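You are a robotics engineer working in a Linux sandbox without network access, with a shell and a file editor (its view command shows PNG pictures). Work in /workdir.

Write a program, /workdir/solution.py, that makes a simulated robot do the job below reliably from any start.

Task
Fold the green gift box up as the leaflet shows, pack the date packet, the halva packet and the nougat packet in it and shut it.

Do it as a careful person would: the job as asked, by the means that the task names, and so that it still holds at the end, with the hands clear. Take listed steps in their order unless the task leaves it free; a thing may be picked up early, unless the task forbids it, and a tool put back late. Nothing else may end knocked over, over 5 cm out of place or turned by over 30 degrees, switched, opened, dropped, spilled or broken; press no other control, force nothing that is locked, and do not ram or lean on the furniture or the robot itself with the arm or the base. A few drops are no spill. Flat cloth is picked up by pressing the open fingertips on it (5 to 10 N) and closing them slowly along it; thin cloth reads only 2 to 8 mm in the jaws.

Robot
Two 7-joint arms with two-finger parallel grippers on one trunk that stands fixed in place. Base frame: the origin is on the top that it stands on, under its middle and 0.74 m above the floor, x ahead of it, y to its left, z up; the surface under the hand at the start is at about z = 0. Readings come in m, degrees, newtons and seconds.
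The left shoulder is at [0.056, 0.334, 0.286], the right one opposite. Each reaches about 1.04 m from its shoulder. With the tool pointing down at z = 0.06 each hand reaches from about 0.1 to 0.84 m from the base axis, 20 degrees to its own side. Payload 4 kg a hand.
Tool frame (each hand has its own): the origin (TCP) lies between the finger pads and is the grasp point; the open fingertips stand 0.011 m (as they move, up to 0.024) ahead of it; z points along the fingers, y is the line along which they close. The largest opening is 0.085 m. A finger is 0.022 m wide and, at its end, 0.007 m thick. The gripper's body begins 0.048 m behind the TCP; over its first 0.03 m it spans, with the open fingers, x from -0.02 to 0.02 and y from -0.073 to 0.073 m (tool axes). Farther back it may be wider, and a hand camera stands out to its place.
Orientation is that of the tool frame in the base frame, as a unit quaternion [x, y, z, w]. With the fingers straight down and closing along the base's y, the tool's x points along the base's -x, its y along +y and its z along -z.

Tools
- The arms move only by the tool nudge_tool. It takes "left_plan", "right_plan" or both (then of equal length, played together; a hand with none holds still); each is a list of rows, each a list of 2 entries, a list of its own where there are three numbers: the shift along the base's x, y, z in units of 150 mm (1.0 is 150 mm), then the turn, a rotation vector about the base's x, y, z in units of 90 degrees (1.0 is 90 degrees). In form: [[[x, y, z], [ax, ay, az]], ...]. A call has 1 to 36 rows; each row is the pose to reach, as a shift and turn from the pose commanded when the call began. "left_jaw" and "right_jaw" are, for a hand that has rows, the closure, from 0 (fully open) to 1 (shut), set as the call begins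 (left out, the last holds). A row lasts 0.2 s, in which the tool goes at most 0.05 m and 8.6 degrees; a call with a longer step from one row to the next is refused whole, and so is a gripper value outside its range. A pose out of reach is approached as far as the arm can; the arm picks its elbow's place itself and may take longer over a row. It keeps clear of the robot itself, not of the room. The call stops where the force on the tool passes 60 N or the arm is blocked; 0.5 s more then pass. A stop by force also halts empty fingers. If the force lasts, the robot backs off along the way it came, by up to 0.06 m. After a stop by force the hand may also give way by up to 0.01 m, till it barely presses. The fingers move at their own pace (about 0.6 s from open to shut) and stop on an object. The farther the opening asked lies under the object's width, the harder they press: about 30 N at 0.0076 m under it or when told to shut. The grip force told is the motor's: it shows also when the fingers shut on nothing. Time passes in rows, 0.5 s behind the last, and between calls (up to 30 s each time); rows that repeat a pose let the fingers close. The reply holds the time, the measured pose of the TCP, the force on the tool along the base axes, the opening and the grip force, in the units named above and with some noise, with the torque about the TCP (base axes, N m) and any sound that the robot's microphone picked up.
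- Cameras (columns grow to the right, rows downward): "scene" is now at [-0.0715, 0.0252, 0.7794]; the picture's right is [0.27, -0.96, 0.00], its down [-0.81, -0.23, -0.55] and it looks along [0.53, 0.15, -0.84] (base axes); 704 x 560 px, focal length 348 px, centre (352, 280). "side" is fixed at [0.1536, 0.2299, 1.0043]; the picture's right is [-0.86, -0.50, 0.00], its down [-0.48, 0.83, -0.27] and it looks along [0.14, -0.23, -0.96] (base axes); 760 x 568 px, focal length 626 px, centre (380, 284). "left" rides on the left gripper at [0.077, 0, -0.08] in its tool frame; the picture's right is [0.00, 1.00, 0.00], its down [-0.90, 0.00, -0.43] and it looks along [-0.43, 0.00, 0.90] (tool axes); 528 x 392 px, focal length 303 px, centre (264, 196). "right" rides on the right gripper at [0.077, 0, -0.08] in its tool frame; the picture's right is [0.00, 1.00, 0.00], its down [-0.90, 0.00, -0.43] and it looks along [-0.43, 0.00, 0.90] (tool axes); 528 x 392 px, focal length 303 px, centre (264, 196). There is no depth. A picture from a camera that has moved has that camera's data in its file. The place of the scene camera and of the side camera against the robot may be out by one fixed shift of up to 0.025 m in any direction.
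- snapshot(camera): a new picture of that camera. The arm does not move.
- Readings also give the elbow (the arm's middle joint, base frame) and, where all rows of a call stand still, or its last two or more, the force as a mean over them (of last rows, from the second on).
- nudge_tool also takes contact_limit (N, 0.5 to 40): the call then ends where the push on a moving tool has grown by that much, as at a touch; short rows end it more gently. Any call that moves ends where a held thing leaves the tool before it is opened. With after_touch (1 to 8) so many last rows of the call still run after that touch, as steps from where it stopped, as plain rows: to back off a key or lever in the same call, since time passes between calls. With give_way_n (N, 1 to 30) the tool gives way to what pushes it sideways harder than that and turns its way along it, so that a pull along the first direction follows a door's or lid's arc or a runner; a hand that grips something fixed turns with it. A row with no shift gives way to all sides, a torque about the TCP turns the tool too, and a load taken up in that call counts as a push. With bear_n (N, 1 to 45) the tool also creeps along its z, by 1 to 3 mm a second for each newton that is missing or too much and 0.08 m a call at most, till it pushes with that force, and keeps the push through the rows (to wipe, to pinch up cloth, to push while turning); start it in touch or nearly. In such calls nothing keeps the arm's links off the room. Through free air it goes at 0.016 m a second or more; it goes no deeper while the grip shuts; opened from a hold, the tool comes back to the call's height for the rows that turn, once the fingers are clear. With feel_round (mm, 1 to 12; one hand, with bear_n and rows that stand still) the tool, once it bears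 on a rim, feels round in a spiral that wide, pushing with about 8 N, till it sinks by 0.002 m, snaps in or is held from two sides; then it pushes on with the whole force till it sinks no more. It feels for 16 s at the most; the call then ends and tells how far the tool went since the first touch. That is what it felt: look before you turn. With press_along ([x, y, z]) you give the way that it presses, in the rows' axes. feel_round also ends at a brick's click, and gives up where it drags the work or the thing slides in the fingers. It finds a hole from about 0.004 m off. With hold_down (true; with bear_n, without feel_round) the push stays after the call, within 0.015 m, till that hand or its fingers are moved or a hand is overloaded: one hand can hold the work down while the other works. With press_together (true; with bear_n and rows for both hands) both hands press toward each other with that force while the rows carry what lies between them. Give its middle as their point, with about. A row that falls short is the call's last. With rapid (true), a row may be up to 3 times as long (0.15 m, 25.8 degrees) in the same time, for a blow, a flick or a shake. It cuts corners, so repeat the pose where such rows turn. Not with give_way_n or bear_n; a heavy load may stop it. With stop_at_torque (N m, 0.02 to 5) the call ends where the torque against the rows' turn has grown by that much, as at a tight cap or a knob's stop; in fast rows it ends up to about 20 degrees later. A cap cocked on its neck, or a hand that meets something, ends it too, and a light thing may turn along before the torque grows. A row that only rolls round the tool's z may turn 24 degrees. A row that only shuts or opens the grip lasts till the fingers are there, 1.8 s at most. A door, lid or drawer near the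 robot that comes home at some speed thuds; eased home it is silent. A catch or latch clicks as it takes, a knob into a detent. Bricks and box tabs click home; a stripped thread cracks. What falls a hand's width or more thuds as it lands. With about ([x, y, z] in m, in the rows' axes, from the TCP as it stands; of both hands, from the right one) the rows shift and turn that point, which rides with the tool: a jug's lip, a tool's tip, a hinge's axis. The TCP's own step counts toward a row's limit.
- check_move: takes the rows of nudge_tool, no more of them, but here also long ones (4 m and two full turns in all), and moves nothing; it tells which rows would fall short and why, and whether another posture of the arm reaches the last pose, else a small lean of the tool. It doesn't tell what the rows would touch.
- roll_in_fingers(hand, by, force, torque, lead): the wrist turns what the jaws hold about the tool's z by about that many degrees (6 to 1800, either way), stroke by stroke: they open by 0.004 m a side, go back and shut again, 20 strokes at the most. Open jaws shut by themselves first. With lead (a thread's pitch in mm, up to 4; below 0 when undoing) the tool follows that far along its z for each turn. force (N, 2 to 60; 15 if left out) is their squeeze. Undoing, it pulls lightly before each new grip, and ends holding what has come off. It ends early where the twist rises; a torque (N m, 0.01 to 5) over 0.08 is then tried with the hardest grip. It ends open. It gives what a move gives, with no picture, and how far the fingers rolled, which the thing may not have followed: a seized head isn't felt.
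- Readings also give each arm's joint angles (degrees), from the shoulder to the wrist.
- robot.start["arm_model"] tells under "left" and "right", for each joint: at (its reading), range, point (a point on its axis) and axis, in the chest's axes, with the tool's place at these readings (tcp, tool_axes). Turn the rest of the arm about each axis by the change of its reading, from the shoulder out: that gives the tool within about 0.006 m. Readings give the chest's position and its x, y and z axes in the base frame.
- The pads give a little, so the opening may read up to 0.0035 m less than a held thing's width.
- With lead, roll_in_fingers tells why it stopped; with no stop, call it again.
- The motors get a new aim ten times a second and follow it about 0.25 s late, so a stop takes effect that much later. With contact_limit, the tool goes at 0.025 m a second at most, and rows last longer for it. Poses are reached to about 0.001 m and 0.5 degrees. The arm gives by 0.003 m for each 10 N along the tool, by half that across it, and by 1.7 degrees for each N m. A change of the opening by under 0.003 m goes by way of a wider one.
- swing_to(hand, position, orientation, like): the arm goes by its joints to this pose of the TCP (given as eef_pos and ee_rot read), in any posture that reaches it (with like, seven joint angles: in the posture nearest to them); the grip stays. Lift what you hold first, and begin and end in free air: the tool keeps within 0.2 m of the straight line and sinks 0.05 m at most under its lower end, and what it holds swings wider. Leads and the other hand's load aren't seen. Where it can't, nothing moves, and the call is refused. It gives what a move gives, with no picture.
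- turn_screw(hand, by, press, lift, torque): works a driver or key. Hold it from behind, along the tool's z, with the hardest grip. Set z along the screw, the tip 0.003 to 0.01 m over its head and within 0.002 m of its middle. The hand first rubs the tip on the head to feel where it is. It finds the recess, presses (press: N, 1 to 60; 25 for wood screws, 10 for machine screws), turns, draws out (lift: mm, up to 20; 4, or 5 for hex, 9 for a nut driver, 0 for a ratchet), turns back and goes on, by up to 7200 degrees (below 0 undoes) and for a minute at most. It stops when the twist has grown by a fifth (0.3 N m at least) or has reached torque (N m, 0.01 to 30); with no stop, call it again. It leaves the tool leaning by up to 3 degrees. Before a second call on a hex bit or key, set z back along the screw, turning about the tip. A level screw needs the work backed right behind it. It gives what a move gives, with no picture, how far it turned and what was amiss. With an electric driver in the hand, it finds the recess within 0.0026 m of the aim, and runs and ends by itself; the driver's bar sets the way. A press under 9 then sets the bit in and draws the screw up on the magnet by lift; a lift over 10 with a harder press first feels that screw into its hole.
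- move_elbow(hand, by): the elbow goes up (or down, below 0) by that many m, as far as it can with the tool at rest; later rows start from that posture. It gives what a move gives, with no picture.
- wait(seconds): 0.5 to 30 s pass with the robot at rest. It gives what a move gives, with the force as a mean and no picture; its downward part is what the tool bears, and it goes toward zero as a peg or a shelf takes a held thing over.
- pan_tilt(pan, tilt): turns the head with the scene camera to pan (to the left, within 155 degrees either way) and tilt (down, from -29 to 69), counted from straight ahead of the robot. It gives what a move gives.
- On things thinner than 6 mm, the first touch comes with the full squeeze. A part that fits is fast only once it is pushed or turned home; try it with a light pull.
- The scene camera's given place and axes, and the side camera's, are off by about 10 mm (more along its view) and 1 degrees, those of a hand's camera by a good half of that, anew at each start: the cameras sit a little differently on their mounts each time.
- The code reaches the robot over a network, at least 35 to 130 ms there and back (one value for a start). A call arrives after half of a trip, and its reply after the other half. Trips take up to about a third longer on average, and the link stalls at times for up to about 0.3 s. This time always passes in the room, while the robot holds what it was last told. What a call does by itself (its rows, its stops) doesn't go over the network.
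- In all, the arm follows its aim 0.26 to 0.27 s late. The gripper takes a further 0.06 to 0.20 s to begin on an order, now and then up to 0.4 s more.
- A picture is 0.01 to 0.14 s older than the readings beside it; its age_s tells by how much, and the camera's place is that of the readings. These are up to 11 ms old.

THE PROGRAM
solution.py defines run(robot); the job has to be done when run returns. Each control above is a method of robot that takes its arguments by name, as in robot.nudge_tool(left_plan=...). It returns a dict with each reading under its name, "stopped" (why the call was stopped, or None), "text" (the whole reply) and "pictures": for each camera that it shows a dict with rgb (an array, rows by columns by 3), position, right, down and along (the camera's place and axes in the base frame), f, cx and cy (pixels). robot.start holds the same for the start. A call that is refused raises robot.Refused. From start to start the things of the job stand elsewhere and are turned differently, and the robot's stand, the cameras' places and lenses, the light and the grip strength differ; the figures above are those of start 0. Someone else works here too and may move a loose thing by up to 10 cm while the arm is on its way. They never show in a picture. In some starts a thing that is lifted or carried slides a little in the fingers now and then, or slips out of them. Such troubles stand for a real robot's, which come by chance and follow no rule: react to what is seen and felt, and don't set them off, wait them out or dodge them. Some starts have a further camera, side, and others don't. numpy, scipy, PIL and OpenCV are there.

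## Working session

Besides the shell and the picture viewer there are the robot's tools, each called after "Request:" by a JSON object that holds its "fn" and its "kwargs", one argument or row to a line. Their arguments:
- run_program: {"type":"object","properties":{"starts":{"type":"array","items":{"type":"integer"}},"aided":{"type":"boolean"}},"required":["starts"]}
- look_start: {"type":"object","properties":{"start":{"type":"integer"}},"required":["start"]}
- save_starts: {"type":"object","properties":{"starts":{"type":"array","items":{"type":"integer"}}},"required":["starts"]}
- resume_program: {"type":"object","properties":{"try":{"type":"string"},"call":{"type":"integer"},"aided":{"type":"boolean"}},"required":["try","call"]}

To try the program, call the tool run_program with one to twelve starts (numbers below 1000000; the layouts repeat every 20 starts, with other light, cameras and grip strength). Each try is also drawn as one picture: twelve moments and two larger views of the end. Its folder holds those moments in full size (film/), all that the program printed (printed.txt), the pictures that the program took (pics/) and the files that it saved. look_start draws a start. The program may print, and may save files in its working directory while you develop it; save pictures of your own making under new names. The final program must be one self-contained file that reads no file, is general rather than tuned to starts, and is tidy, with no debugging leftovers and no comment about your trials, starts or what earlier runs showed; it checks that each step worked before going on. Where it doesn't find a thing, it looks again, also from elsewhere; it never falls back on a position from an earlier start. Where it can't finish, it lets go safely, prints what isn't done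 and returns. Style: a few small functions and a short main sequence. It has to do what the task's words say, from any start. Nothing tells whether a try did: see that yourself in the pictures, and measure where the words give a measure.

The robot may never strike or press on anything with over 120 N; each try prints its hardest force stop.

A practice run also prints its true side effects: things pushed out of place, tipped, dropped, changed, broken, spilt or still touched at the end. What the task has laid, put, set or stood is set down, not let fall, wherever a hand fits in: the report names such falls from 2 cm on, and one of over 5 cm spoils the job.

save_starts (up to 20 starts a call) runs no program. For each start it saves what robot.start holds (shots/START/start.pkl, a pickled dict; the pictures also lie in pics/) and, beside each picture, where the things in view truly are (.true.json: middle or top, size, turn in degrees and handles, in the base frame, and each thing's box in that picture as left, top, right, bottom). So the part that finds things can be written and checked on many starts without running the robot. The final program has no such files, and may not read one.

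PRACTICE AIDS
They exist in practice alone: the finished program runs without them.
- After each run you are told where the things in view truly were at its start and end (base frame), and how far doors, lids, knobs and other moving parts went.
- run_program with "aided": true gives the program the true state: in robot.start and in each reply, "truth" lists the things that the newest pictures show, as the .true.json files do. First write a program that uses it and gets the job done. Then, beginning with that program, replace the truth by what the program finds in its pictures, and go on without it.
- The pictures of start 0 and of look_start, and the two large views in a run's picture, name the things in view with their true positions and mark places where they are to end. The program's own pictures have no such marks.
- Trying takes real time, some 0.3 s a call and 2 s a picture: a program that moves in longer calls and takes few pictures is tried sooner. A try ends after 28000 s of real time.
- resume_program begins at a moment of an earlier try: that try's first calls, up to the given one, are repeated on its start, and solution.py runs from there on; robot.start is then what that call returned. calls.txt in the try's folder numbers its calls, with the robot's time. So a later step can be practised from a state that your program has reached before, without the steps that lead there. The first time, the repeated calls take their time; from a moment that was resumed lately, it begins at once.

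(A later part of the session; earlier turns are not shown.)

View /workdir/v/sh.png

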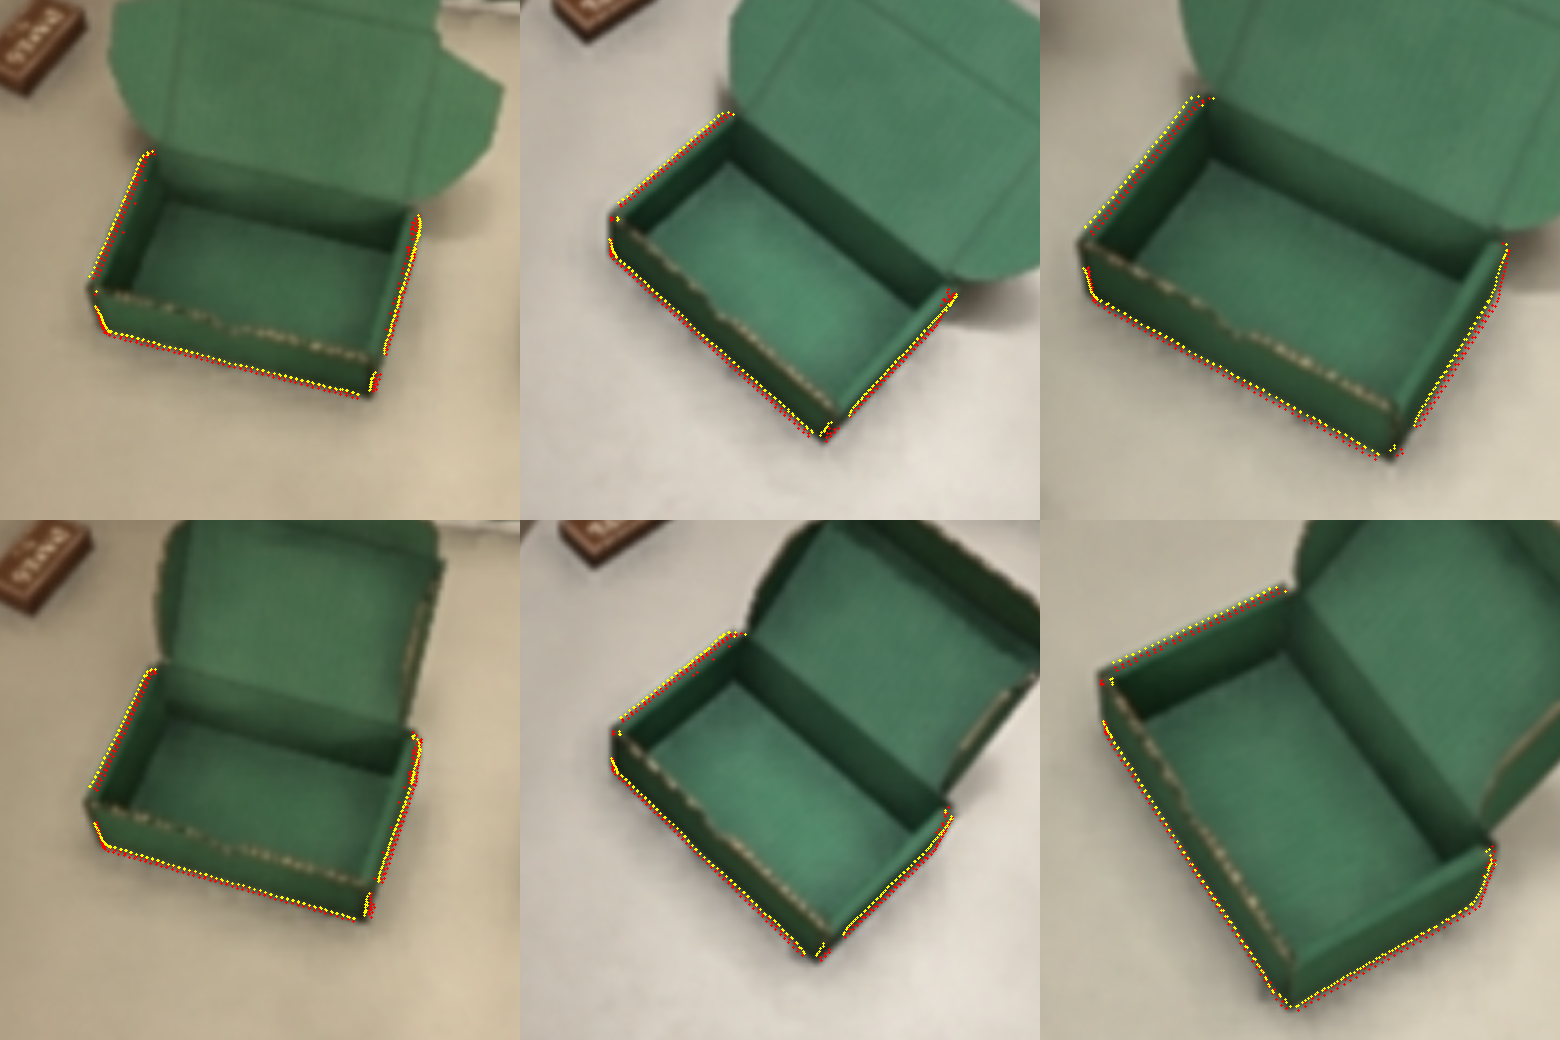

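```bash
cd /workdir/src; wc -l *.py; cat a_geometry.py b_vision.py
```

```text
   119 a_geometry.py
   124 b_vision.py
    68 c_packets.py
   402 d_steps.py
   148 e_arms.py
   237 f_plan.py
   246 g_job.py
    17 h_main.py
    21 lv.py
     9 res.py
    10 t_7.py
    16 t_dbg.py
    21 t_fit.py
    32 t_lib.py
    11 t_ov.py
    10 t_ov2.py
    16 t_pk.py
    22 t_plan.py
    19 t_prep.py
    40 t_reach.py
    19 t_side.py
    18 x1.py
     2 x2.py
    18 x3.py
     1 x_res.py
    91 z_dev.py
  1737 total
"""Fold the green gift box, pack the three packets in it and shut it.

Lengths are in mm, angles in degrees and poses are 4 x 4 matrices. The box frame has its origin under
the middle of the box's floor, x toward the lid, y to the left and z up.
"""
import itertools
import re
from contextlib import suppress
from functools import partial
from typing import NamedTuple

import cv2
import numpy as np
from scipy import ndimage
from scipy.optimize import least_squares
from scipy.spatial.transform import Rotation


class Trouble(Exception):
    """A step did not work."""


# ---------------------------------------------------------------- geometry

def sin(angle):
    return np.sin(np.radians(angle))


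def cos(angle):
    return np.cos(np.radians(angle))


def shift(x=0, y=0, z=0):
    pose = np.eye(4)
    pose[:3, 3] = x, y, z
    return pose


def spin(x=0, y=0, z=0):
    pose = np.eye(4)
    pose[:3, :3] = Rotation.from_rotvec(np.radians([x, y, z])).as_matrix()
    return pose


def frame(x, y, yaw):
    return shift(x, y) @ spin(z=yaw)


def place_of(pose):
    return np.array([pose[0, 3], pose[1, 3], np.degrees(np.arctan2(pose[1, 0], pose[0, 0]))])


def apply(pose, points):
    return np.asarray(points, float) @ pose[:3, :3].T + pose[:3, 3]


def difference(start, end):
    """The shift and the rotation vector that take one pose to another."""
    return end[:3, 3] - start[:3, 3], np.degrees(Rotation.from_matrix(end[:3, :3] @ start[:3, :3].T).as_rotvec())


def between(start, end, part):
    way, turn = difference(start, end)
    return shift(*(start[:3, 3] + part * way)) @ spin(*(part * turn)) @ shift(*-start[:3, 3]) @ start


MIRROR = np.diag([1.0, -1.0, 1.0, 1.0])
SIGN = {'left': 1, 'right': -1}
OTHER = {'left': 'right', 'right': 'left'}


# ---------------------------------------------------------------- the things

def symmetric(half):
    return half + [(x, -y) for x, y in reversed(half)]


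def box_panels():
    """Each panel of the blank: its parent, a point on its crease, the crease's axis and its outline."""
    panels = {
        'floor': (None, (0, 0), (0, 0), symmetric([(-59, 98), (59, 98)])),
        'front': ('floor', (-59, 0), (0, 1), symmetric([(-116.5, 95), (-59, 95)])),
        'back': ('floor', (59, 0), (0, -1), symmetric([(59, 95), (117, 95)])),
        'lid': ('back', (117, 0), (0, -1), symmetric([(117, 87), (231.5, 87)])),
        'flap': ('lid', (231.5, 0), (0, -1), symmetric([(231.5, 82), (262, 82), (276.6, 76), (282.5, 62)]))}
    ear = [(114.5, 95), (112, 125), (98, 149), (66, 149), (62, 145), (62, 95)]
    for side, sign in SIGN.items():
        for name, parent, crease, outline in (
                ('front ear', 'front', 95, [(-x, y) for x, y in ear]),
                ('back ear', 'back', 95, ear),
                ('outer', 'floor', 98, [(-60, 98), (-60, 156), (60, 156), (60, 98)]),
                ('top', f'{side} outer', 156, [(-56, 156), (-56, 163), (56, 163), (56, 156)]),
                ('inner', f'{side} top', 163, [(-56, 163), (-53, 218.5), (53, 218.5), (56, 163)]),
                ('wing', 'lid', 87, [(120, 87), (123, 100), (135, 115), (167, 135), (207, 135), (223, 87)])):
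            panels[f'{side} {name}'] = (parent, (0, sign * crease), (sign, 0), [(x, sign * y) for x, y in outline])
    return panels


PANELS = box_panels()


def panel_poses(folds):
    """Each panel's pose in the box frame, with the creases at the angles in folds."""
    poses = {None: np.eye(4)}
    for name, (parent, point, axis, _) in PANELS.items():
        turn = spin(*np.multiply(axis, folds.get(name, 0)))
        poses[name] = poses[parent] @ shift(*point, 1.5) @ turn @ shift(-point[0], -point[1], -1.5)
    del poses[None]
    return poses


def along_outline(corners, spacing):
    """Points along a polygon's sides, clear of its corners, and the direction of the side at each."""
    points, directions = [], []
    for a, b in zip(corners, np.roll(corners, -1, axis=0)):
        count = max(1, int(np.linalg.norm(b - a) / spacing))
        points += [a + (b - a) * (k + 0.5) / count for k in range(count)]
        directions += [(b - a) / np.linalg.norm(b - a)] * count
    return np.array(points), np.array(directions)


# ---------------------------------------------------------------- seeing

CELL = 4
TABLE = np.stack(np.meshgrid(np.arange(-80, 800, CELL), np.arange(-520, 800, CELL), indexing='ij'), -1)


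class View:
    """A picture and where it was taken from."""

    def __init__(self, picture, camera, mount):
        self.camera = camera
        self.rgb = cv2.GaussianBlur(picture['rgb'].astype(np.float32), (0, 0), 0.6)
        self.focus, self.centre = picture['f'], np.array([picture['cx'], picture['cy']]) - 0.5
        self.nominal = np.eye(4)
        self.nominal[:3] = np.c_[picture['right'], picture['down'], picture['along'], np.multiply(picture['position'], 1000)]
        self.remount(mount)

    def remount(self, mount):
        self.pose = self.nominal @ shift(*mount[:3]) @ spin(*mount[3:])

    def project(self, points):
        local = apply(np.linalg.inv(self.pose), points)
        return self.centre + self.focus * local[..., :2] / np.maximum(local[..., 2:], 1)

    def sample(self, pixels):
        return cv2.remap(self.rgb, pixels.astype(np.float32), None, cv2.INTER_LINEAR)

    def from_above(self, grid, height):
        return self.sample(self.project(np.dstack([grid, np.full(grid.shape[:2], height)])))


def greenness(rgb):
    """1 for the box's green, -1 for anything else and 0 where it is too dark to tell."""
    red, green, blue = np.moveaxis(rgb, -1, 0)
    is_green = (green - red > 0.1 * (green + red) + 3) & (green > 1.08 * blue)
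    return np.where(is_green, 1, np.where(green > 55, -1, 0)).astype(np.float32)


def faces_seen(view, box, folds):
    """The corners, in the box frame, of that face of each panel which is turned to the camera."""
    eye = apply(np.linalg.inv(box), view.pose[:3, 3])
    faces = {}
    for name, pose in panel_poses(folds).items():
        height = 3 * (apply(np.linalg.inv(pose), eye)[2] > 0)
        faces[name] = apply(pose, [(x, y, height) for x, y in PANELS[name][3]])
    return faces


def silhouette(view, box, folds):
    mask = np.zeros(view.rgb.shape[:2], np.uint8)
    for corners in faces_seen(view, box, folds).values():
        cv2.fillPoly(mask, [np.round(view.project(apply(box, corners)) * 16).astype(np.int32)], 1, shift=4)
    return mask


def search_box(view, box, folds, turns):
    """The pose, among the given turns and all shifts, at which the box covers the picture's green best. Its floor may be hidden."""
    pixels = view.project(np.dstack([TABLE, np.full(TABLE.shape[:2], 3)])).astype(np.float32)
    green = greenness(view.sample(pixels))
    around = np.stack(np.meshgrid(*[np.arange(-320, 321, CELL)] * 2, indexing='ij'), -1)
    middle = (len(around) // 2,) * 2
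    best = -np.inf
    for turn in turns:
        turned = box @ spin(z=turn)
        shape, floor = np.zeros((2, *around.shape[:2]), np.uint8)
        for name, corners in faces_seen(view, turned, folds).items():
            eye, corners = view.pose[:3, 3], apply(turned, corners)
            shadow = eye + (corners - eye) * (eye[2] - 3) / (eye[2] - corners[:, 2:]) - box[:3, 3]
            for mask in (shape, floor) if name == 'floor' else (shape,):
                cv2.fillPoly(mask, [np.round(shadow[:, 1::-1] / CELL + middle).astype(np.int32)], 1)
        pattern = 2.0 * shape - floor - cv2.dilate(shape, np.ones((11, 11)))
        score = cv2.filter2D(green, -1, pattern, borderType=cv2.BORDER_CONSTANT)
        if score.max() > best:
            best = score.max()
            found = frame(*TABLE[np.unravel_index(score.argmax(), score.shape)], place_of(turned)[2])
    return found


def box_edges(view, box, folds, reach):
    """Points on the box's firm outline, the pixels at which the picture shows them, and the outline's normals."""
    loose = ('ear', 'lid', 'wing', 'flap') if 'back' in folds else ('front ear',) if folds else ()
    loose += tuple(name for name, angle in folds.items() if 0 < angle < 80)
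    sides = [along_outline(corners, 4) for name, corners in faces_seen(view, box, folds).items() if not name.endswith(loose)]
    points, directions = (np.vstack(part) for part in zip(*sides))
    pixels = view.project(apply(box, points))
    normals = (view.project(apply(box, points + directions)) - pixels) @ [[0, 1], [-1, 0]]
    normals /= np.linalg.norm(normals, axis=1, keepdims=True)
    steps = np.arange(-reach, reach + 0.1, 0.5)
    lines = (pixels[:, None] + normals[:, None] * steps[:, None]).astype(np.float32)
    covered = cv2.remap(silhouette(view, box, folds), lines, None, cv2.INTER_NEAREST)
    flip = covered[:, -1] == 1
    normals[flip], lines[flip], covered[flip] = -normals[flip], lines[flip, ::-1], covered[flip, ::-1]
    colours = view.sample(lines)
    good = (covered == (steps < 0))[:, abs(steps) > 1.6].all(axis=1)
    good &= (greenness(colours[:, 0]) > 0) & (greenness(colours[:, -1]) < 0)
    level = (colours[..., 1] - colours[..., 0])[good]
    level = (level - level[:, -1:]) / np.maximum(level[:, :1] - level[:, -1:], 1)
    offsets = np.clip(3 * level - 1, 0, 1).sum(axis=1) * 0.5 - reach - 0.25
    return points[good], pixels[good] + normals[good] * offsets[:, None], normals[good]


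def fit_box(views, guesses, folds, mounts=()):
    """The box's pose from its outline in the views, and how many points fit. Also corrects the given cameras' mounts."""
    values = np.concatenate([place_of(guesses[-1]), *(mounts[camera] for camera in mounts)])
    doubt = np.concatenate([[1e4] * 3, *([15] * 3 + [1] * 3 if camera == 'scene' else [5] * 3 + [0.6] * 3 for camera in mounts)])

    def misfit(values, edges):
        for camera, mount in zip(mounts, values[3:].reshape(-1, 6)):
            mounts[camera] = mount
            for view in views:
                if view.camera == camera:
                    view.remount(mount)
        gaps = [((view.project(apply(frame(*values[:3]), points)) - pixels) * normals).sum(axis=1)
                for view, (points, pixels, normals) in zip(views, edges)]
        return np.concatenate(gaps + [values / doubt])

    for reach, slack in ((9, 3), (6, 1), (4, 0.4), (4, 0.4)):
        edges = [box_edges(view, guess, folds, reach) for view, guess in zip(views, guesses)]
        values = least_squares(misfit, values, args=(edges,), loss='cauchy', f_scale=slack, x_scale='jac').x
        gaps = misfit(values, edges)
        guesses = [frame(*values[:3])] * len(views)
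    return guesses[0], np.sum(abs(gaps) < 1)
```

```bash
cd /workdir/src; cat d_steps.py
```

```text
# ---------------------------------------------------------------- the hand's ways, in the box frame

SHUT = 4
HIGH = 245


class Move(NamedTuple):
    """One hand's way: its poses, its opening, the longest step of a row, and a wait or a lasting push at the end."""
    hand: str
    path: list
    opening: float = None
    step: float = 45
    wait: float = 0
    push: float = 0


def mirrored(moves):
    return [move._replace(hand=OTHER[move.hand], path=[MIRROR @ pose @ MIRROR for pose in move.path]) for move in moves]


def tool(yaw=0, lean_x=0, lean_y=0):
    """The hand pointing down, turned by yaw, with its body leaning toward x and y."""
    return spin(-lean_y, lean_x) @ spin(z=yaw) @ spin(y=180)


def finger_length(opening):
    """How far the fingertips stand ahead of the TCP."""
    return np.sqrt(57.5 ** 2 - (opening / 2 - 5.5) ** 2) - 33.1


def at(point, attitude, opening=0, x=0, y=0):
    """The pose that has the spot (x, y) at the level of the fingertips on the point."""
    return shift(*point) @ attitude @ shift(-x, -y, -finger_length(opening))


def over(pose):
    return shift(z=max(0, HIGH - pose[2, 3])) @ pose


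def press_floor(point, attitude, force):
    pose = at((*point, 5), attitude)
    return [Move('left', [over(pose), shift(z=25) @ pose], SHUT), Move('left', [pose], push=force)], [Move('left', [over(pose)])]


def pinch_wall(x, lean=0, away=0):
    pose = at((x, 94.5, 32), tool(0, lean))
    clear = pose @ shift(z=-90)
    grip = [Move('left', [over(clear), clear, pose], 30), Move('left', [pose] * 4, 2), Move('left', [shift(z=-1) @ pose])]
    return grip, [Move('left', [pose] * 2, 26), Move('left', [clear, shift(y=away) @ over(clear)])]


class Crease:
    """Poses for two fingertips side by side at a flat panel's crease. Here x points from the panel across the crease."""

    def __init__(self, origin, length, opening, yaw):
        self.origin, self.length, self.opening, self.yaw = origin, length, opening, yaw

    def tips(self, first, second=None, lean=0):
        """The fingertips' leading edges at these (x, z)."""
        first, second = np.array(first), np.array(first if second is None else second)
        twist, tilt = np.degrees(np.arcsin((first - second) / (self.opening + 7)))
        x, z = (first + second) / 2
        attitude = spin(z=-twist) @ spin(x=tilt) @ tool(self.yaw, -lean)
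        return self.origin @ at((x, 0, z), attitude, self.opening, x=-11 * cos(self.yaw))

    @staticmethod
    def face(angle, radius, gap=1.5):
        """A point on the underside of the panel when it is raised by that angle."""
        return -radius * cos(angle) - gap * sin(angle), 1.5 + radius * sin(angle) - gap * cos(angle)

    def get_under(self, hand, press, rise, aside=0):
        """One fingertip rubs the edge upward, the other slips under it, then the first follows."""
        near, far, inside = -self.length - 5, -self.length - 14, press - self.length
        start = self.tips((near, 8), (far, 8))
        yield Move(hand, [shift(y=aside) @ over(start), shift(z=70) @ start, start], self.opening)
        low = -0.5
        yield Move(hand, [self.tips(*pair) for pair in (
            ((near, low), (far, low)), ((inside, low), (near, low)), ((inside, rise), (near, low)),
            ((inside, rise), (inside, low)), ((near + 2, rise), (inside + 1, low)),
            ((near + 2, low), (inside + 1, low)), ((inside, low), (inside, low)))], step=8)

    def carry(self, angle, up, press, lean):
        """The panel's edge rests on the fingers' flanks, that far up from their tips."""
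        x = -self.length * cos(angle) + up * sin(lean) + press * cos(lean)
        return self.tips((x, self.length * sin(angle) - up * cos(lean) + press * sin(lean) / 2), lean=lean)

    def overfold(self, hand, angle, lean, last_lean):
        """Holds the wall far over, so that it springs back to upright."""
        yield Move(hand, [self.tips(self.face(a, 45), lean=lean) for a in (110, 130, 150, angle)], step=15, wait=10)
        back = zip((150, 130, 110, 90, 70), np.interp((0, 0, 1, 2, 4), (0, 4), (lean, last_lean)))
        yield Move(hand, [self.tips(self.face(a, 45), lean=b) for a, b in back], step=30)

    def stride(self, angle, start, end, lean):
        """The fingertips step down the panel one after the other."""
        old, new = ([self.face(angle, radius, gap) for gap in (1.5, 11.5)] for radius in (start, end))
        pairs = (old[0], old[1]), (old[0], new[1]), (old[0], new[0]), (old[1], new[0]), (new[1], new[0]), (new[0], new[0])
        return [self.tips(*pair, lean) for pair in pairs]


def raise_front():
    crease = Crease(frame(-59, 0, 0), 57.5, 85, 0)
    yield from crease.get_under('right', 6, 7, -130)
    rising = ((12, 6, 7, 4), (18, 6, 7, 8), (25, 6, 6, 12), (35, 6, 5, 15), (45, 10, 4, 15), (55, 14, 3, 15))
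    upright = [crease.tips(crease.face(angle, 45), lean=20) for angle in (75, 92)]
    yield Move('right', [crease.carry(*stage) for stage in rising] + upright, step=8)
    yield from crease.overfold('right', 161, 20, 22)
    yield Move('right', [crease.tips((-35, 80)), shift(y=-130) @ over(crease.tips((-35, 80)))])


def raise_back():
    """Lifts wall and lid by the far edge. The hand then turns its camera away from the lid and goes down to the wall."""
    origin = frame(59, 0, 180)
    crease = Crease(origin, 223.5, 85, 180)
    yield from crease.get_under('left', 4, 14)
    rising = ((7, 3, 4), (12, 3, 8), (18, 3, 12), (25, 3, 15), (35, 2, 15), (45, 2, 15), (55, 1, 15), (68, 1, 18))
    yield Move('left', [crease.carry(angle, 14, press, lean) for angle, press, lean in rising], step=25)
    x, z = crease.face(75, 198.5)
    yield Move('left', [Crease(origin, 0, 0, 180).tips((x, z), lean=20)], SHUT)
    turning = [origin @ at((x - 10, 0, z + 3), tool(yaw, -20)) for yaw in (240, 300, 360)]
    crease, upright = Crease(origin, 0, 85, 0), crease.face(88, 187.5)
    yield Move('left', turning + [Crease(origin, 0, 0, 0).tips(upright, lean=25)])
    yield Move('left', [crease.tips(upright, lean=25)] * 3, 85)
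    down = crease.stride(88, 187.5, 155, 25) + [crease.tips(crease.face(90, 76), lean=25)] + crease.stride(90, 76, 45, 25)
    yield Move('left', down, step=25)
    yield from crease.overfold('left', 175, 25, 45)
    away = at((240, 0, 130), tool(180, 20))
    yield Move('left', [at((139, 0, 40), tool(180, 45)), away, over(away)])


def fold_ears():
    """The shut fingers sweep each ear far into the box and let it spring back to square."""
    def behind(end, angle, z, lean_x=0, lean_y=0, radius=40):
        yaw = 0.9 * lean_y
        gap = 1.5 + 11 * abs(cos(angle - end * yaw)) + 7 * abs(sin(angle - end * yaw))
        point = end * (59 - radius * sin(angle) + gap * cos(angle)), 95 + radius * cos(angle) + gap * sin(angle), z
        return at(point, tool(yaw, lean_x, lean_y))

    start = at((-108, 122, 14), tool(0, -4))
    yield Move('left', [over(start), start], SHUT)
    sweep = ((0, 14, -4), (25, 18, -5), (50, 24, -5), (75, 31, -3), (95, 35, 0), (115, 30, 4), (135, 24, 8), (156, 18, 8))
    yield Move('left', [behind(-1, *stage) for stage in sweep], step=20, wait=3)
    back = ((135, 16, 8, 3), (115, 14, 8, 10), (95, 13, 8, 15), (65, 13, 8, 15), (55, 90, 8, 15))
    yield Move('left', [behind(-1, *stage) for stage in back], step=30)
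    yield Move('left', [at(point, tool(38, 5, 42)) for point in ((20, 185, 80), (112, 175, 50), (112, 132, 24))])
    sweep = ((-25, 22, 5, 42, 47), (0, 20, 5, 42, 46), (25, 20, 4, 38, 44), (50, 23, 0, 30, 42), (75, 30, -3, 18),
             (95, 35, -5, 8), (115, 30, -8, 3), (135, 24, -8), (160, 18, -8))
    yield Move('left', [behind(1, *stage) for stage in sweep], step=20, wait=3)
    back = ((135, 16, -6), (115, 14, -6, 6), (95, 13, -6, 15), (70, 13, -6, 22))
    away = at((20, 140, 90), tool(20, -10, 20))
    yield Move('left', [behind(1, *stage) for stage in back] + [away, over(at((10, 150, 90), tool(30, 0, 10)))], step=30)


def square_walls():
    """Two fingertips draw the tops of the ears down and together, which stands the front and back walls upright."""
    attitude = tool(90, 0, 5)
    start = at((0, 93, 70), attitude, 68)
    yield Move('left', [over(start), start], 68)
    for opening, z in ((68, 59), (58, 56.5), (48, 55)):
        yield Move('left', [at((0, 93, z), attitude, opening)] * 2, opening, step=10, wait=15 * (opening == 48))
    yield Move('left', [over(at((0, 93, 55), attitude, 48))])


SIDE_CREASE = Crease(frame(0, 98, -90), 123, 56, 180)


def rolled(angle, radius):
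    """A point (x, z) on the inner wall when it is rolled by that angle over the upright outer wall."""
    return (1 + 7 * sin(angle / 2) + radius * sin(angle) - 1.5 * cos(angle),
            59.5 + 7 * cos(angle / 2) + radius * cos(angle) + 1.5 * sin(angle))


def astride_side(point, lean, opening, finger):
    """One finger inside the side and one outside. The tip of the inner (1) or outer (-1) one is at the point (x, z)."""
    return SIDE_CREASE.origin @ at((point[0], 0, point[1]), tool(90, -lean), opening, y=-finger * opening / 2)


def raise_side():
    """Stands the side up, turns the hand astride it and starts the inner wall's roll."""
    def finger(point, turn=90):
        x = point[0] - 11 * cos(turn) - 3.5 * sin(turn)
        return SIDE_CREASE.origin @ at((x, 31.5 * cos(turn), point[1]), tool(180 - turn, -15), 56, y=-31.5)

    yield from SIDE_CREASE.get_under('left', 5, 10)
    rising = ((8, 5, 4), (14, 5, 8), (22, 5, 12), (35, 4, 15), (50, 3, 15), (65, 2, 15))
    upright = Crease.face(80, 106)
    yield Move('left', [SIDE_CREASE.carry(angle, 10, press, lean) for angle, press, lean in rising] +
               [SIDE_CREASE.tips(upright, lean=15)], step=20)
    yield Move('left', [finger(upright, turn) for turn in (30, 60, 90)])
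    yield Move('left', [finger(rolled(angle, 42)) for angle in (0, 25, 50, 75, 90, 105)], step=15)


def catch_side():
    """Stands up a side that has sprung back, creases its top anew and takes it between the fingers."""
    rising, wall = ((-49, 30), (-25, 40), (-14, 46), (-2, 50)), (-2, 50)
    way = [SIDE_CREASE.tips(*pair) for pair in (*zip(rising), (wall, (-2, 73)), (wall, (11, 73)), ((-2, 37), (11, 43)))]
    yield Move('left', [over(way[0])] + way, SIDE_CREASE.opening, step=15, wait=8)
    yield Move('left', [way[-2], shift(y=47) @ way[-2], over(way[0])], step=15)
    way = [astride_side(point, 15, 85, -1) for point in rising]
    yield Move('left', [over(way[0])] + way, 85, step=15)
    for opening, z in ((68, 48), (54, 42)):
        yield Move('left', [astride_side((-2, z), 15, opening, -1)] * 2, opening, step=10)


def tuck_side():
    """Rolls the inner wall over the ears, strokes its tabs into their slots and presses them home."""
    for angle, radius, lean in ((125, 44, 10), (145, 46, 6), (160, 49, 2)):
        opening = (rolled(angle, radius)[0] + 1.5) / cos(lean)
        yield Move('left', [astride_side(rolled(angle, radius), lean, opening, 1)] * 2, opening, step=10)
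    strokes = ((21, 88.5, [20] * 2), (15, 91.5, [26] * 3), (8.5, 94.5, [28] * 4 + [1]),
               (16, 94, [8] * 3 + [30]), (6, 94.5, [30] * 4 + [0]), (45, 94, [8] * 3 + [85]))
    for opening, y, heights in strokes:
        yield Move('left', [at((0, y, z), tool()) for z in heights], opening, step=6)
    yield Move('left', [at((0, 87, 85), tool()), at((0, 87, 66), tool())], SHUT)
    yield Move('left', [at((0, 87, 52), tool())] * 3, step=5)
    yield Move('left', [over(at((0, 87, 100), tool()))])


LEFT = np.array([0, 1.0, 0])
HINGE = np.array([64, 0, 59.3])


def lid_axes(elevation):
    """The way from the lid's hinge to its flap, and the way its inner face looks."""
    return np.array([cos(elevation), 0, sin(elevation)]), np.array([-sin(elevation), 0, cos(elevation)])


def jaws(point, body, closing, camera, opening=0, side=0):
    """The hand with its body, its line of closing and its camera in these directions from the point.

    With side 1 or -1, the point is the tip of that finger instead of the middle between the two.
    """
    x = np.cross(closing, body)
    x *= np.sign(x @ camera) / np.linalg.norm(x)
    attitude = np.eye(4)
    attitude[:3, :3] = np.c_[x, np.cross(x, body), -body]
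    return at(point, attitude, opening, y=side * np.sign(attitude[:3, 1] @ closing) * opening / 2)


def fold_wing():
    """Rolls the wing over in the jaws, then squeezes it against the lid."""
    def pinched(elevation, angle, opening=0, out=0):
        along, inward = lid_axes(elevation)
        wing = cos(angle) * LEFT + sin(angle) * inward
        body = cos(40) * wing + sin(40) * along
        point = HINGE + 66 * along + 87 * LEFT + 24 * wing + out * body
        return jaws(point, body, cos(angle) * inward - sin(angle) * LEFT, along, opening)

    def astride(elevation, angle, radius, opening, out=0, side=1):
        along, inward = lid_axes(elevation)
        body = cos(40) * LEFT + sin(40) * along
        point = HINGE + 68 * along + (87 + radius * cos(angle) + 1.5 * sin(angle)) * LEFT + out * body
        point += (radius * sin(angle) - 1.5 * cos(angle) - 7 * (angle < 85)) * inward
        return jaws(point, body, inward, along, opening, side)

    yield Move('left', [at((80, 180, 230), tool(90)), pinched(48, 0, 60, 70), pinched(48, 0, 60)], 60)
    yield Move('left', [pinched(48, 0)] * 4, 0)
    yield Move('left', [pinched(48 - 10 * k, 128 * k) for k in np.linspace(0, 1, 10)] +
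               [pinched(38 + 8 * k, 128 - 62 * k) for k in np.linspace(0, 1, 5)])
    yield Move('left', [pinched(46, 66)] * 3 + [pinched(46, 66, 0, 55), pinched(42, 30, 0, 80)], 30)
    yield Move('left', [astride(34, 66, 34, 42, 50), astride(34, 66, 34, 42)], 42)
    sweep = ((46, 66, 34), (54, 70, 35), (60, 78, 38), (60, 90, 38), (60, 105, 38))
    yield Move('left', [astride(*stage, 42) for stage in sweep], step=20)
    for angle in (120, 135, 152):
        opening = 38 * sin(angle) - 1.5 * cos(angle) - 0.5
        yield Move('left', [astride(60, angle, 38, opening)] * 2, opening, step=10, wait=8 * (angle == 152))
    for opening in (30, 62):
        yield Move('left', [astride(60, 180, 38, opening, 0, -1)] * 2, opening, step=8)
    away = [astride(elevation, 180, 20, 62, out, -1) for elevation, out in ((60, 0), (48, 0), (48, 90))]
    yield Move('left', away + [at((80, 200, 230), tool(90))], step=20)


def fold_flap():
    """Rolls the flap over in the jaws."""
    body, closing = lid_axes(78)

    def pinched(elevation, angle, radius=26):
        flap, inward = lid_axes(elevation + angle)
        return jaws(HINGE + 114.5 * lid_axes(elevation)[0] + radius * flap - 35 * LEFT, flap, inward, LEFT)

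    def astride(elevation, gap=0, out=0):
        return jaws(HINGE + 165 * lid_axes(elevation)[0] + (out - 24) * body - gap * closing - 35 * LEFT, body, closing, LEFT, 60, -1)

    yield Move('right', [astride(48, 12, 70), astride(48, 12), astride(55), astride(65), astride(74)], 60)
    for opening, gap in ((40, 1.5), (20, 1.5), (0, 0)):
        point = HINGE + 114.5 * lid_axes(74)[0] + 26 * body - gap * closing - 35 * LEFT
        yield Move('right', [jaws(point, body, closing, LEFT, opening, -1)] * 2, opening, step=5)
    yield Move('right', [pinched(74, 4)] + [pinched(74 - 52 * k, 4 + 111 * k) for k in np.linspace(0, 1, 9)] +
               [pinched(22 + 26 * k, 115 - 63 * k) for k in np.linspace(0, 1, 5)])
    yield Move('right', [pinched(48, 52)] * 3 + [pinched(48, 52, 80)], 40)


def astride_flap(elevation, tilt, opening=37, inset=None):
    """One finger on the lid and one on the flap, which it keeps bent inward."""
    along, inward = lid_axes(elevation)
    inset = inset or opening * sin(tilt) - (opening * cos(tilt) - 2) * cos(117) / sin(117) - 1.5
    return jaws(HINGE + (114.5 - inset) * along - 1.5 * inward - 35 * LEFT, *lid_axes(elevation - tilt), LEFT, opening, -1)


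def on_flap(elevation, angle, direction, opening=37, out=0):
    """One fingertip on the flap's outer face, with the hand's body in that direction."""
    (flap, inward), (body, closing) = lid_axes(elevation + angle), lid_axes(direction)
    point = HINGE + 114.5 * lid_axes(elevation)[0] + 35 * flap - 1.5 * inward - 35 * LEFT
    return jaws(point - 7 * (flap @ body > 0.1) * closing + out * body, body, closing, LEFT, opening, 1)


def swing_lid():
    """Catches the flap from above and brings the lid over the box."""
    yield Move('right', [on_flap(36, 52, 78, out=75), on_flap(36, 52, 78)], 37)
    rising = [on_flap(*stage, 78) for stage in ((48, 52), (60, 57), (72, 64), (78, 75), (78, 90))]
    yield Move('right', rising + [astride_flap(*stage) for stage in ((78, 0), (90, 6), (102, 12), (112, 17), (120, 21))], step=20)


def tuck_lid(start):
    """Steers the flap in behind the front wall, lets go of it and presses the lid down."""
    sweep = [astride_flap(*stage) for stage in ((128, 25), (140, 31), (152, 36)) if stage[0] > start]
    yield Move('right', sweep + [astride_flap(*stage, 37, 35) for stage in ((158, 42), (163, 52), (168, 66))], step=10)
    yield Move('right', [astride_flap(168, 72, 56, 34)] * 2, 56, step=10)
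    yield from press_lid()


def press_lid():
    way = [astride_flap(elevation, elevation - 96, 76, 34) for elevation in (168, 176, 183)]
    yield Move('right', way[:1] + way, 76, step=10, wait=3)
    yield Move('right', [way[0], over(way[0])], step=20)


def catch_lid(elevation):
    """Bends the flap of a lid that has sprung back with one fingertip, and takes both between the fingers."""
    tilt = np.interp(elevation, (112, 152), (17, 36))
    way = [on_flap(elevation, angle, elevation - tilt, 70, out) for angle, out in ((45, 25), (55, 0), (70, 0), (85, 0), (100, 0))]
    yield Move('right', [over(way[0])] + way, 70, step=15)
    yield Move('right', [on_flap(elevation, 108, elevation - tilt, 52)] * 2, 52, step=10)
    yield Move('right', [astride_flap(elevation, tilt)] * 2, 37, step=10)


def towing(folds):
    """How the box is held to move it: by its front wall or, while flat, in the notches between ears and wings."""
    if folds:
        pose = at((-59, -30, 32), tool(-90))
        return [Move('right', [over(pose), pose], 26), Move('right', [pose] * 4, 0)], [Move('right', [pose] * 3 + [over(pose)], 26)]
    pose = at((123.5, 124.5, -2), tool(90))
    way = [shift(-40, 80) @ over(pose), shift(z=80) @ pose, shift(z=12) @ pose, pose, shift(-2.2, -6) @ pose]
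    return [[move, *mirrored([move])] for move in (Move('left', way, 0), Move('left', way[3::-1]))]


def slide_packet(hand, side):
    """The shut fingers slide the packet that was just set down toward that side."""
    way = ((-14, 85), (-14, 8), (16.5, 8), (11, 8), (9, 85))
    poses = [at((4, side * y, z), tool()) for y, z in way]
    return [Move(hand, poses[:1] * 4, SHUT), Move(hand, poses[1:2], step=15), Move(hand, poses[2:4], step=4), Move(hand, poses[4:])]


class Step(NamedTuple):
    """A step of the leaflet.

    It has the moves by which one hand holds the box, those that follow, those that follow instead when the card
    has sprung back, the creases' angles after it and the number of tabs that click.
    """
    name: str
    hold: list
    work: list
    again: list
    folds: dict
    clicks: int = 0


def step(name, holding, work, folds, side='left', again=None, clicks=0):
    """Steps are written for the left of the box; those on the right are their mirror images."""
    work = list(work)
    parts = [holding[0], work + holding[1], (again or work) + holding[1]]
    folds = {crease.format(side): angle for crease, angle in folds.items()}
    return Step(name.format(side), *(parts if side == 'left' else map(mirrored, parts)), folds, clicks)


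def side_step(holding, side):
    folds = {'{} outer': 90, '{} top': 90, '{} inner': 90}
    return step('fold the {} side', holding, [*raise_side(), *tuck_side()], folds, side, [*catch_side(), *tuck_side()], 2)


def by_right(holding):
    return [mirrored(moves) for moves in holding]


ON_FLOOR = press_floor((0, 55), tool(265, 5, 12), 20)
EARS = {'{} front ear': 90, '{} back ear': 90}
FOLDING = (
    (step('raise the front wall', press_floor((22, 0), tool(180, 12), 28), raise_front(),
          {'front': 90, 'left front ear': -29, 'right front ear': -29}),
     step('raise the back wall', by_right(press_floor((-28, 0), tool(), 28)), raise_back(),
          {'back': 85, 'lid': -37, 'left back ear': -28, 'right back ear': -28})),
    (step('fold the {} ears in', by_right(ON_FLOOR), fold_ears(), EARS),),
    (step('fold the {} ears in', by_right(ON_FLOOR), [*fold_ears(), *square_walls()], EARS, 'right'),
     side_step(by_right(ON_FLOOR), 'right')),
    (side_step(by_right(pinch_wall(0)), 'left'),),
    (step('fold the {} wing', by_right(pinch_wall(0)), fold_wing(), {'{} wing': 92}),),
    (step('fold the {} wing', by_right(pinch_wall(0)), fold_wing(), {'{} wing': 92}, 'right'),
     step('fold the flap', pinch_wall(-35), fold_flap(), {'flap': 53})))
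BELOW_LID = pinch_wall(-22, -30, 170)
SHUTTING = (Step('shut the lid', BELOW_LID[0], [*swing_lid(), *BELOW_LID[1], *tuck_lid(120)], [], {}),)
LID_SHAPES = [{'lid': lid, 'flap': flap} for lid, flap in ((91, 90), (78, 90), (62, 70), (48, 70), (30, 70), (5, 70), (-37, 53))]
```

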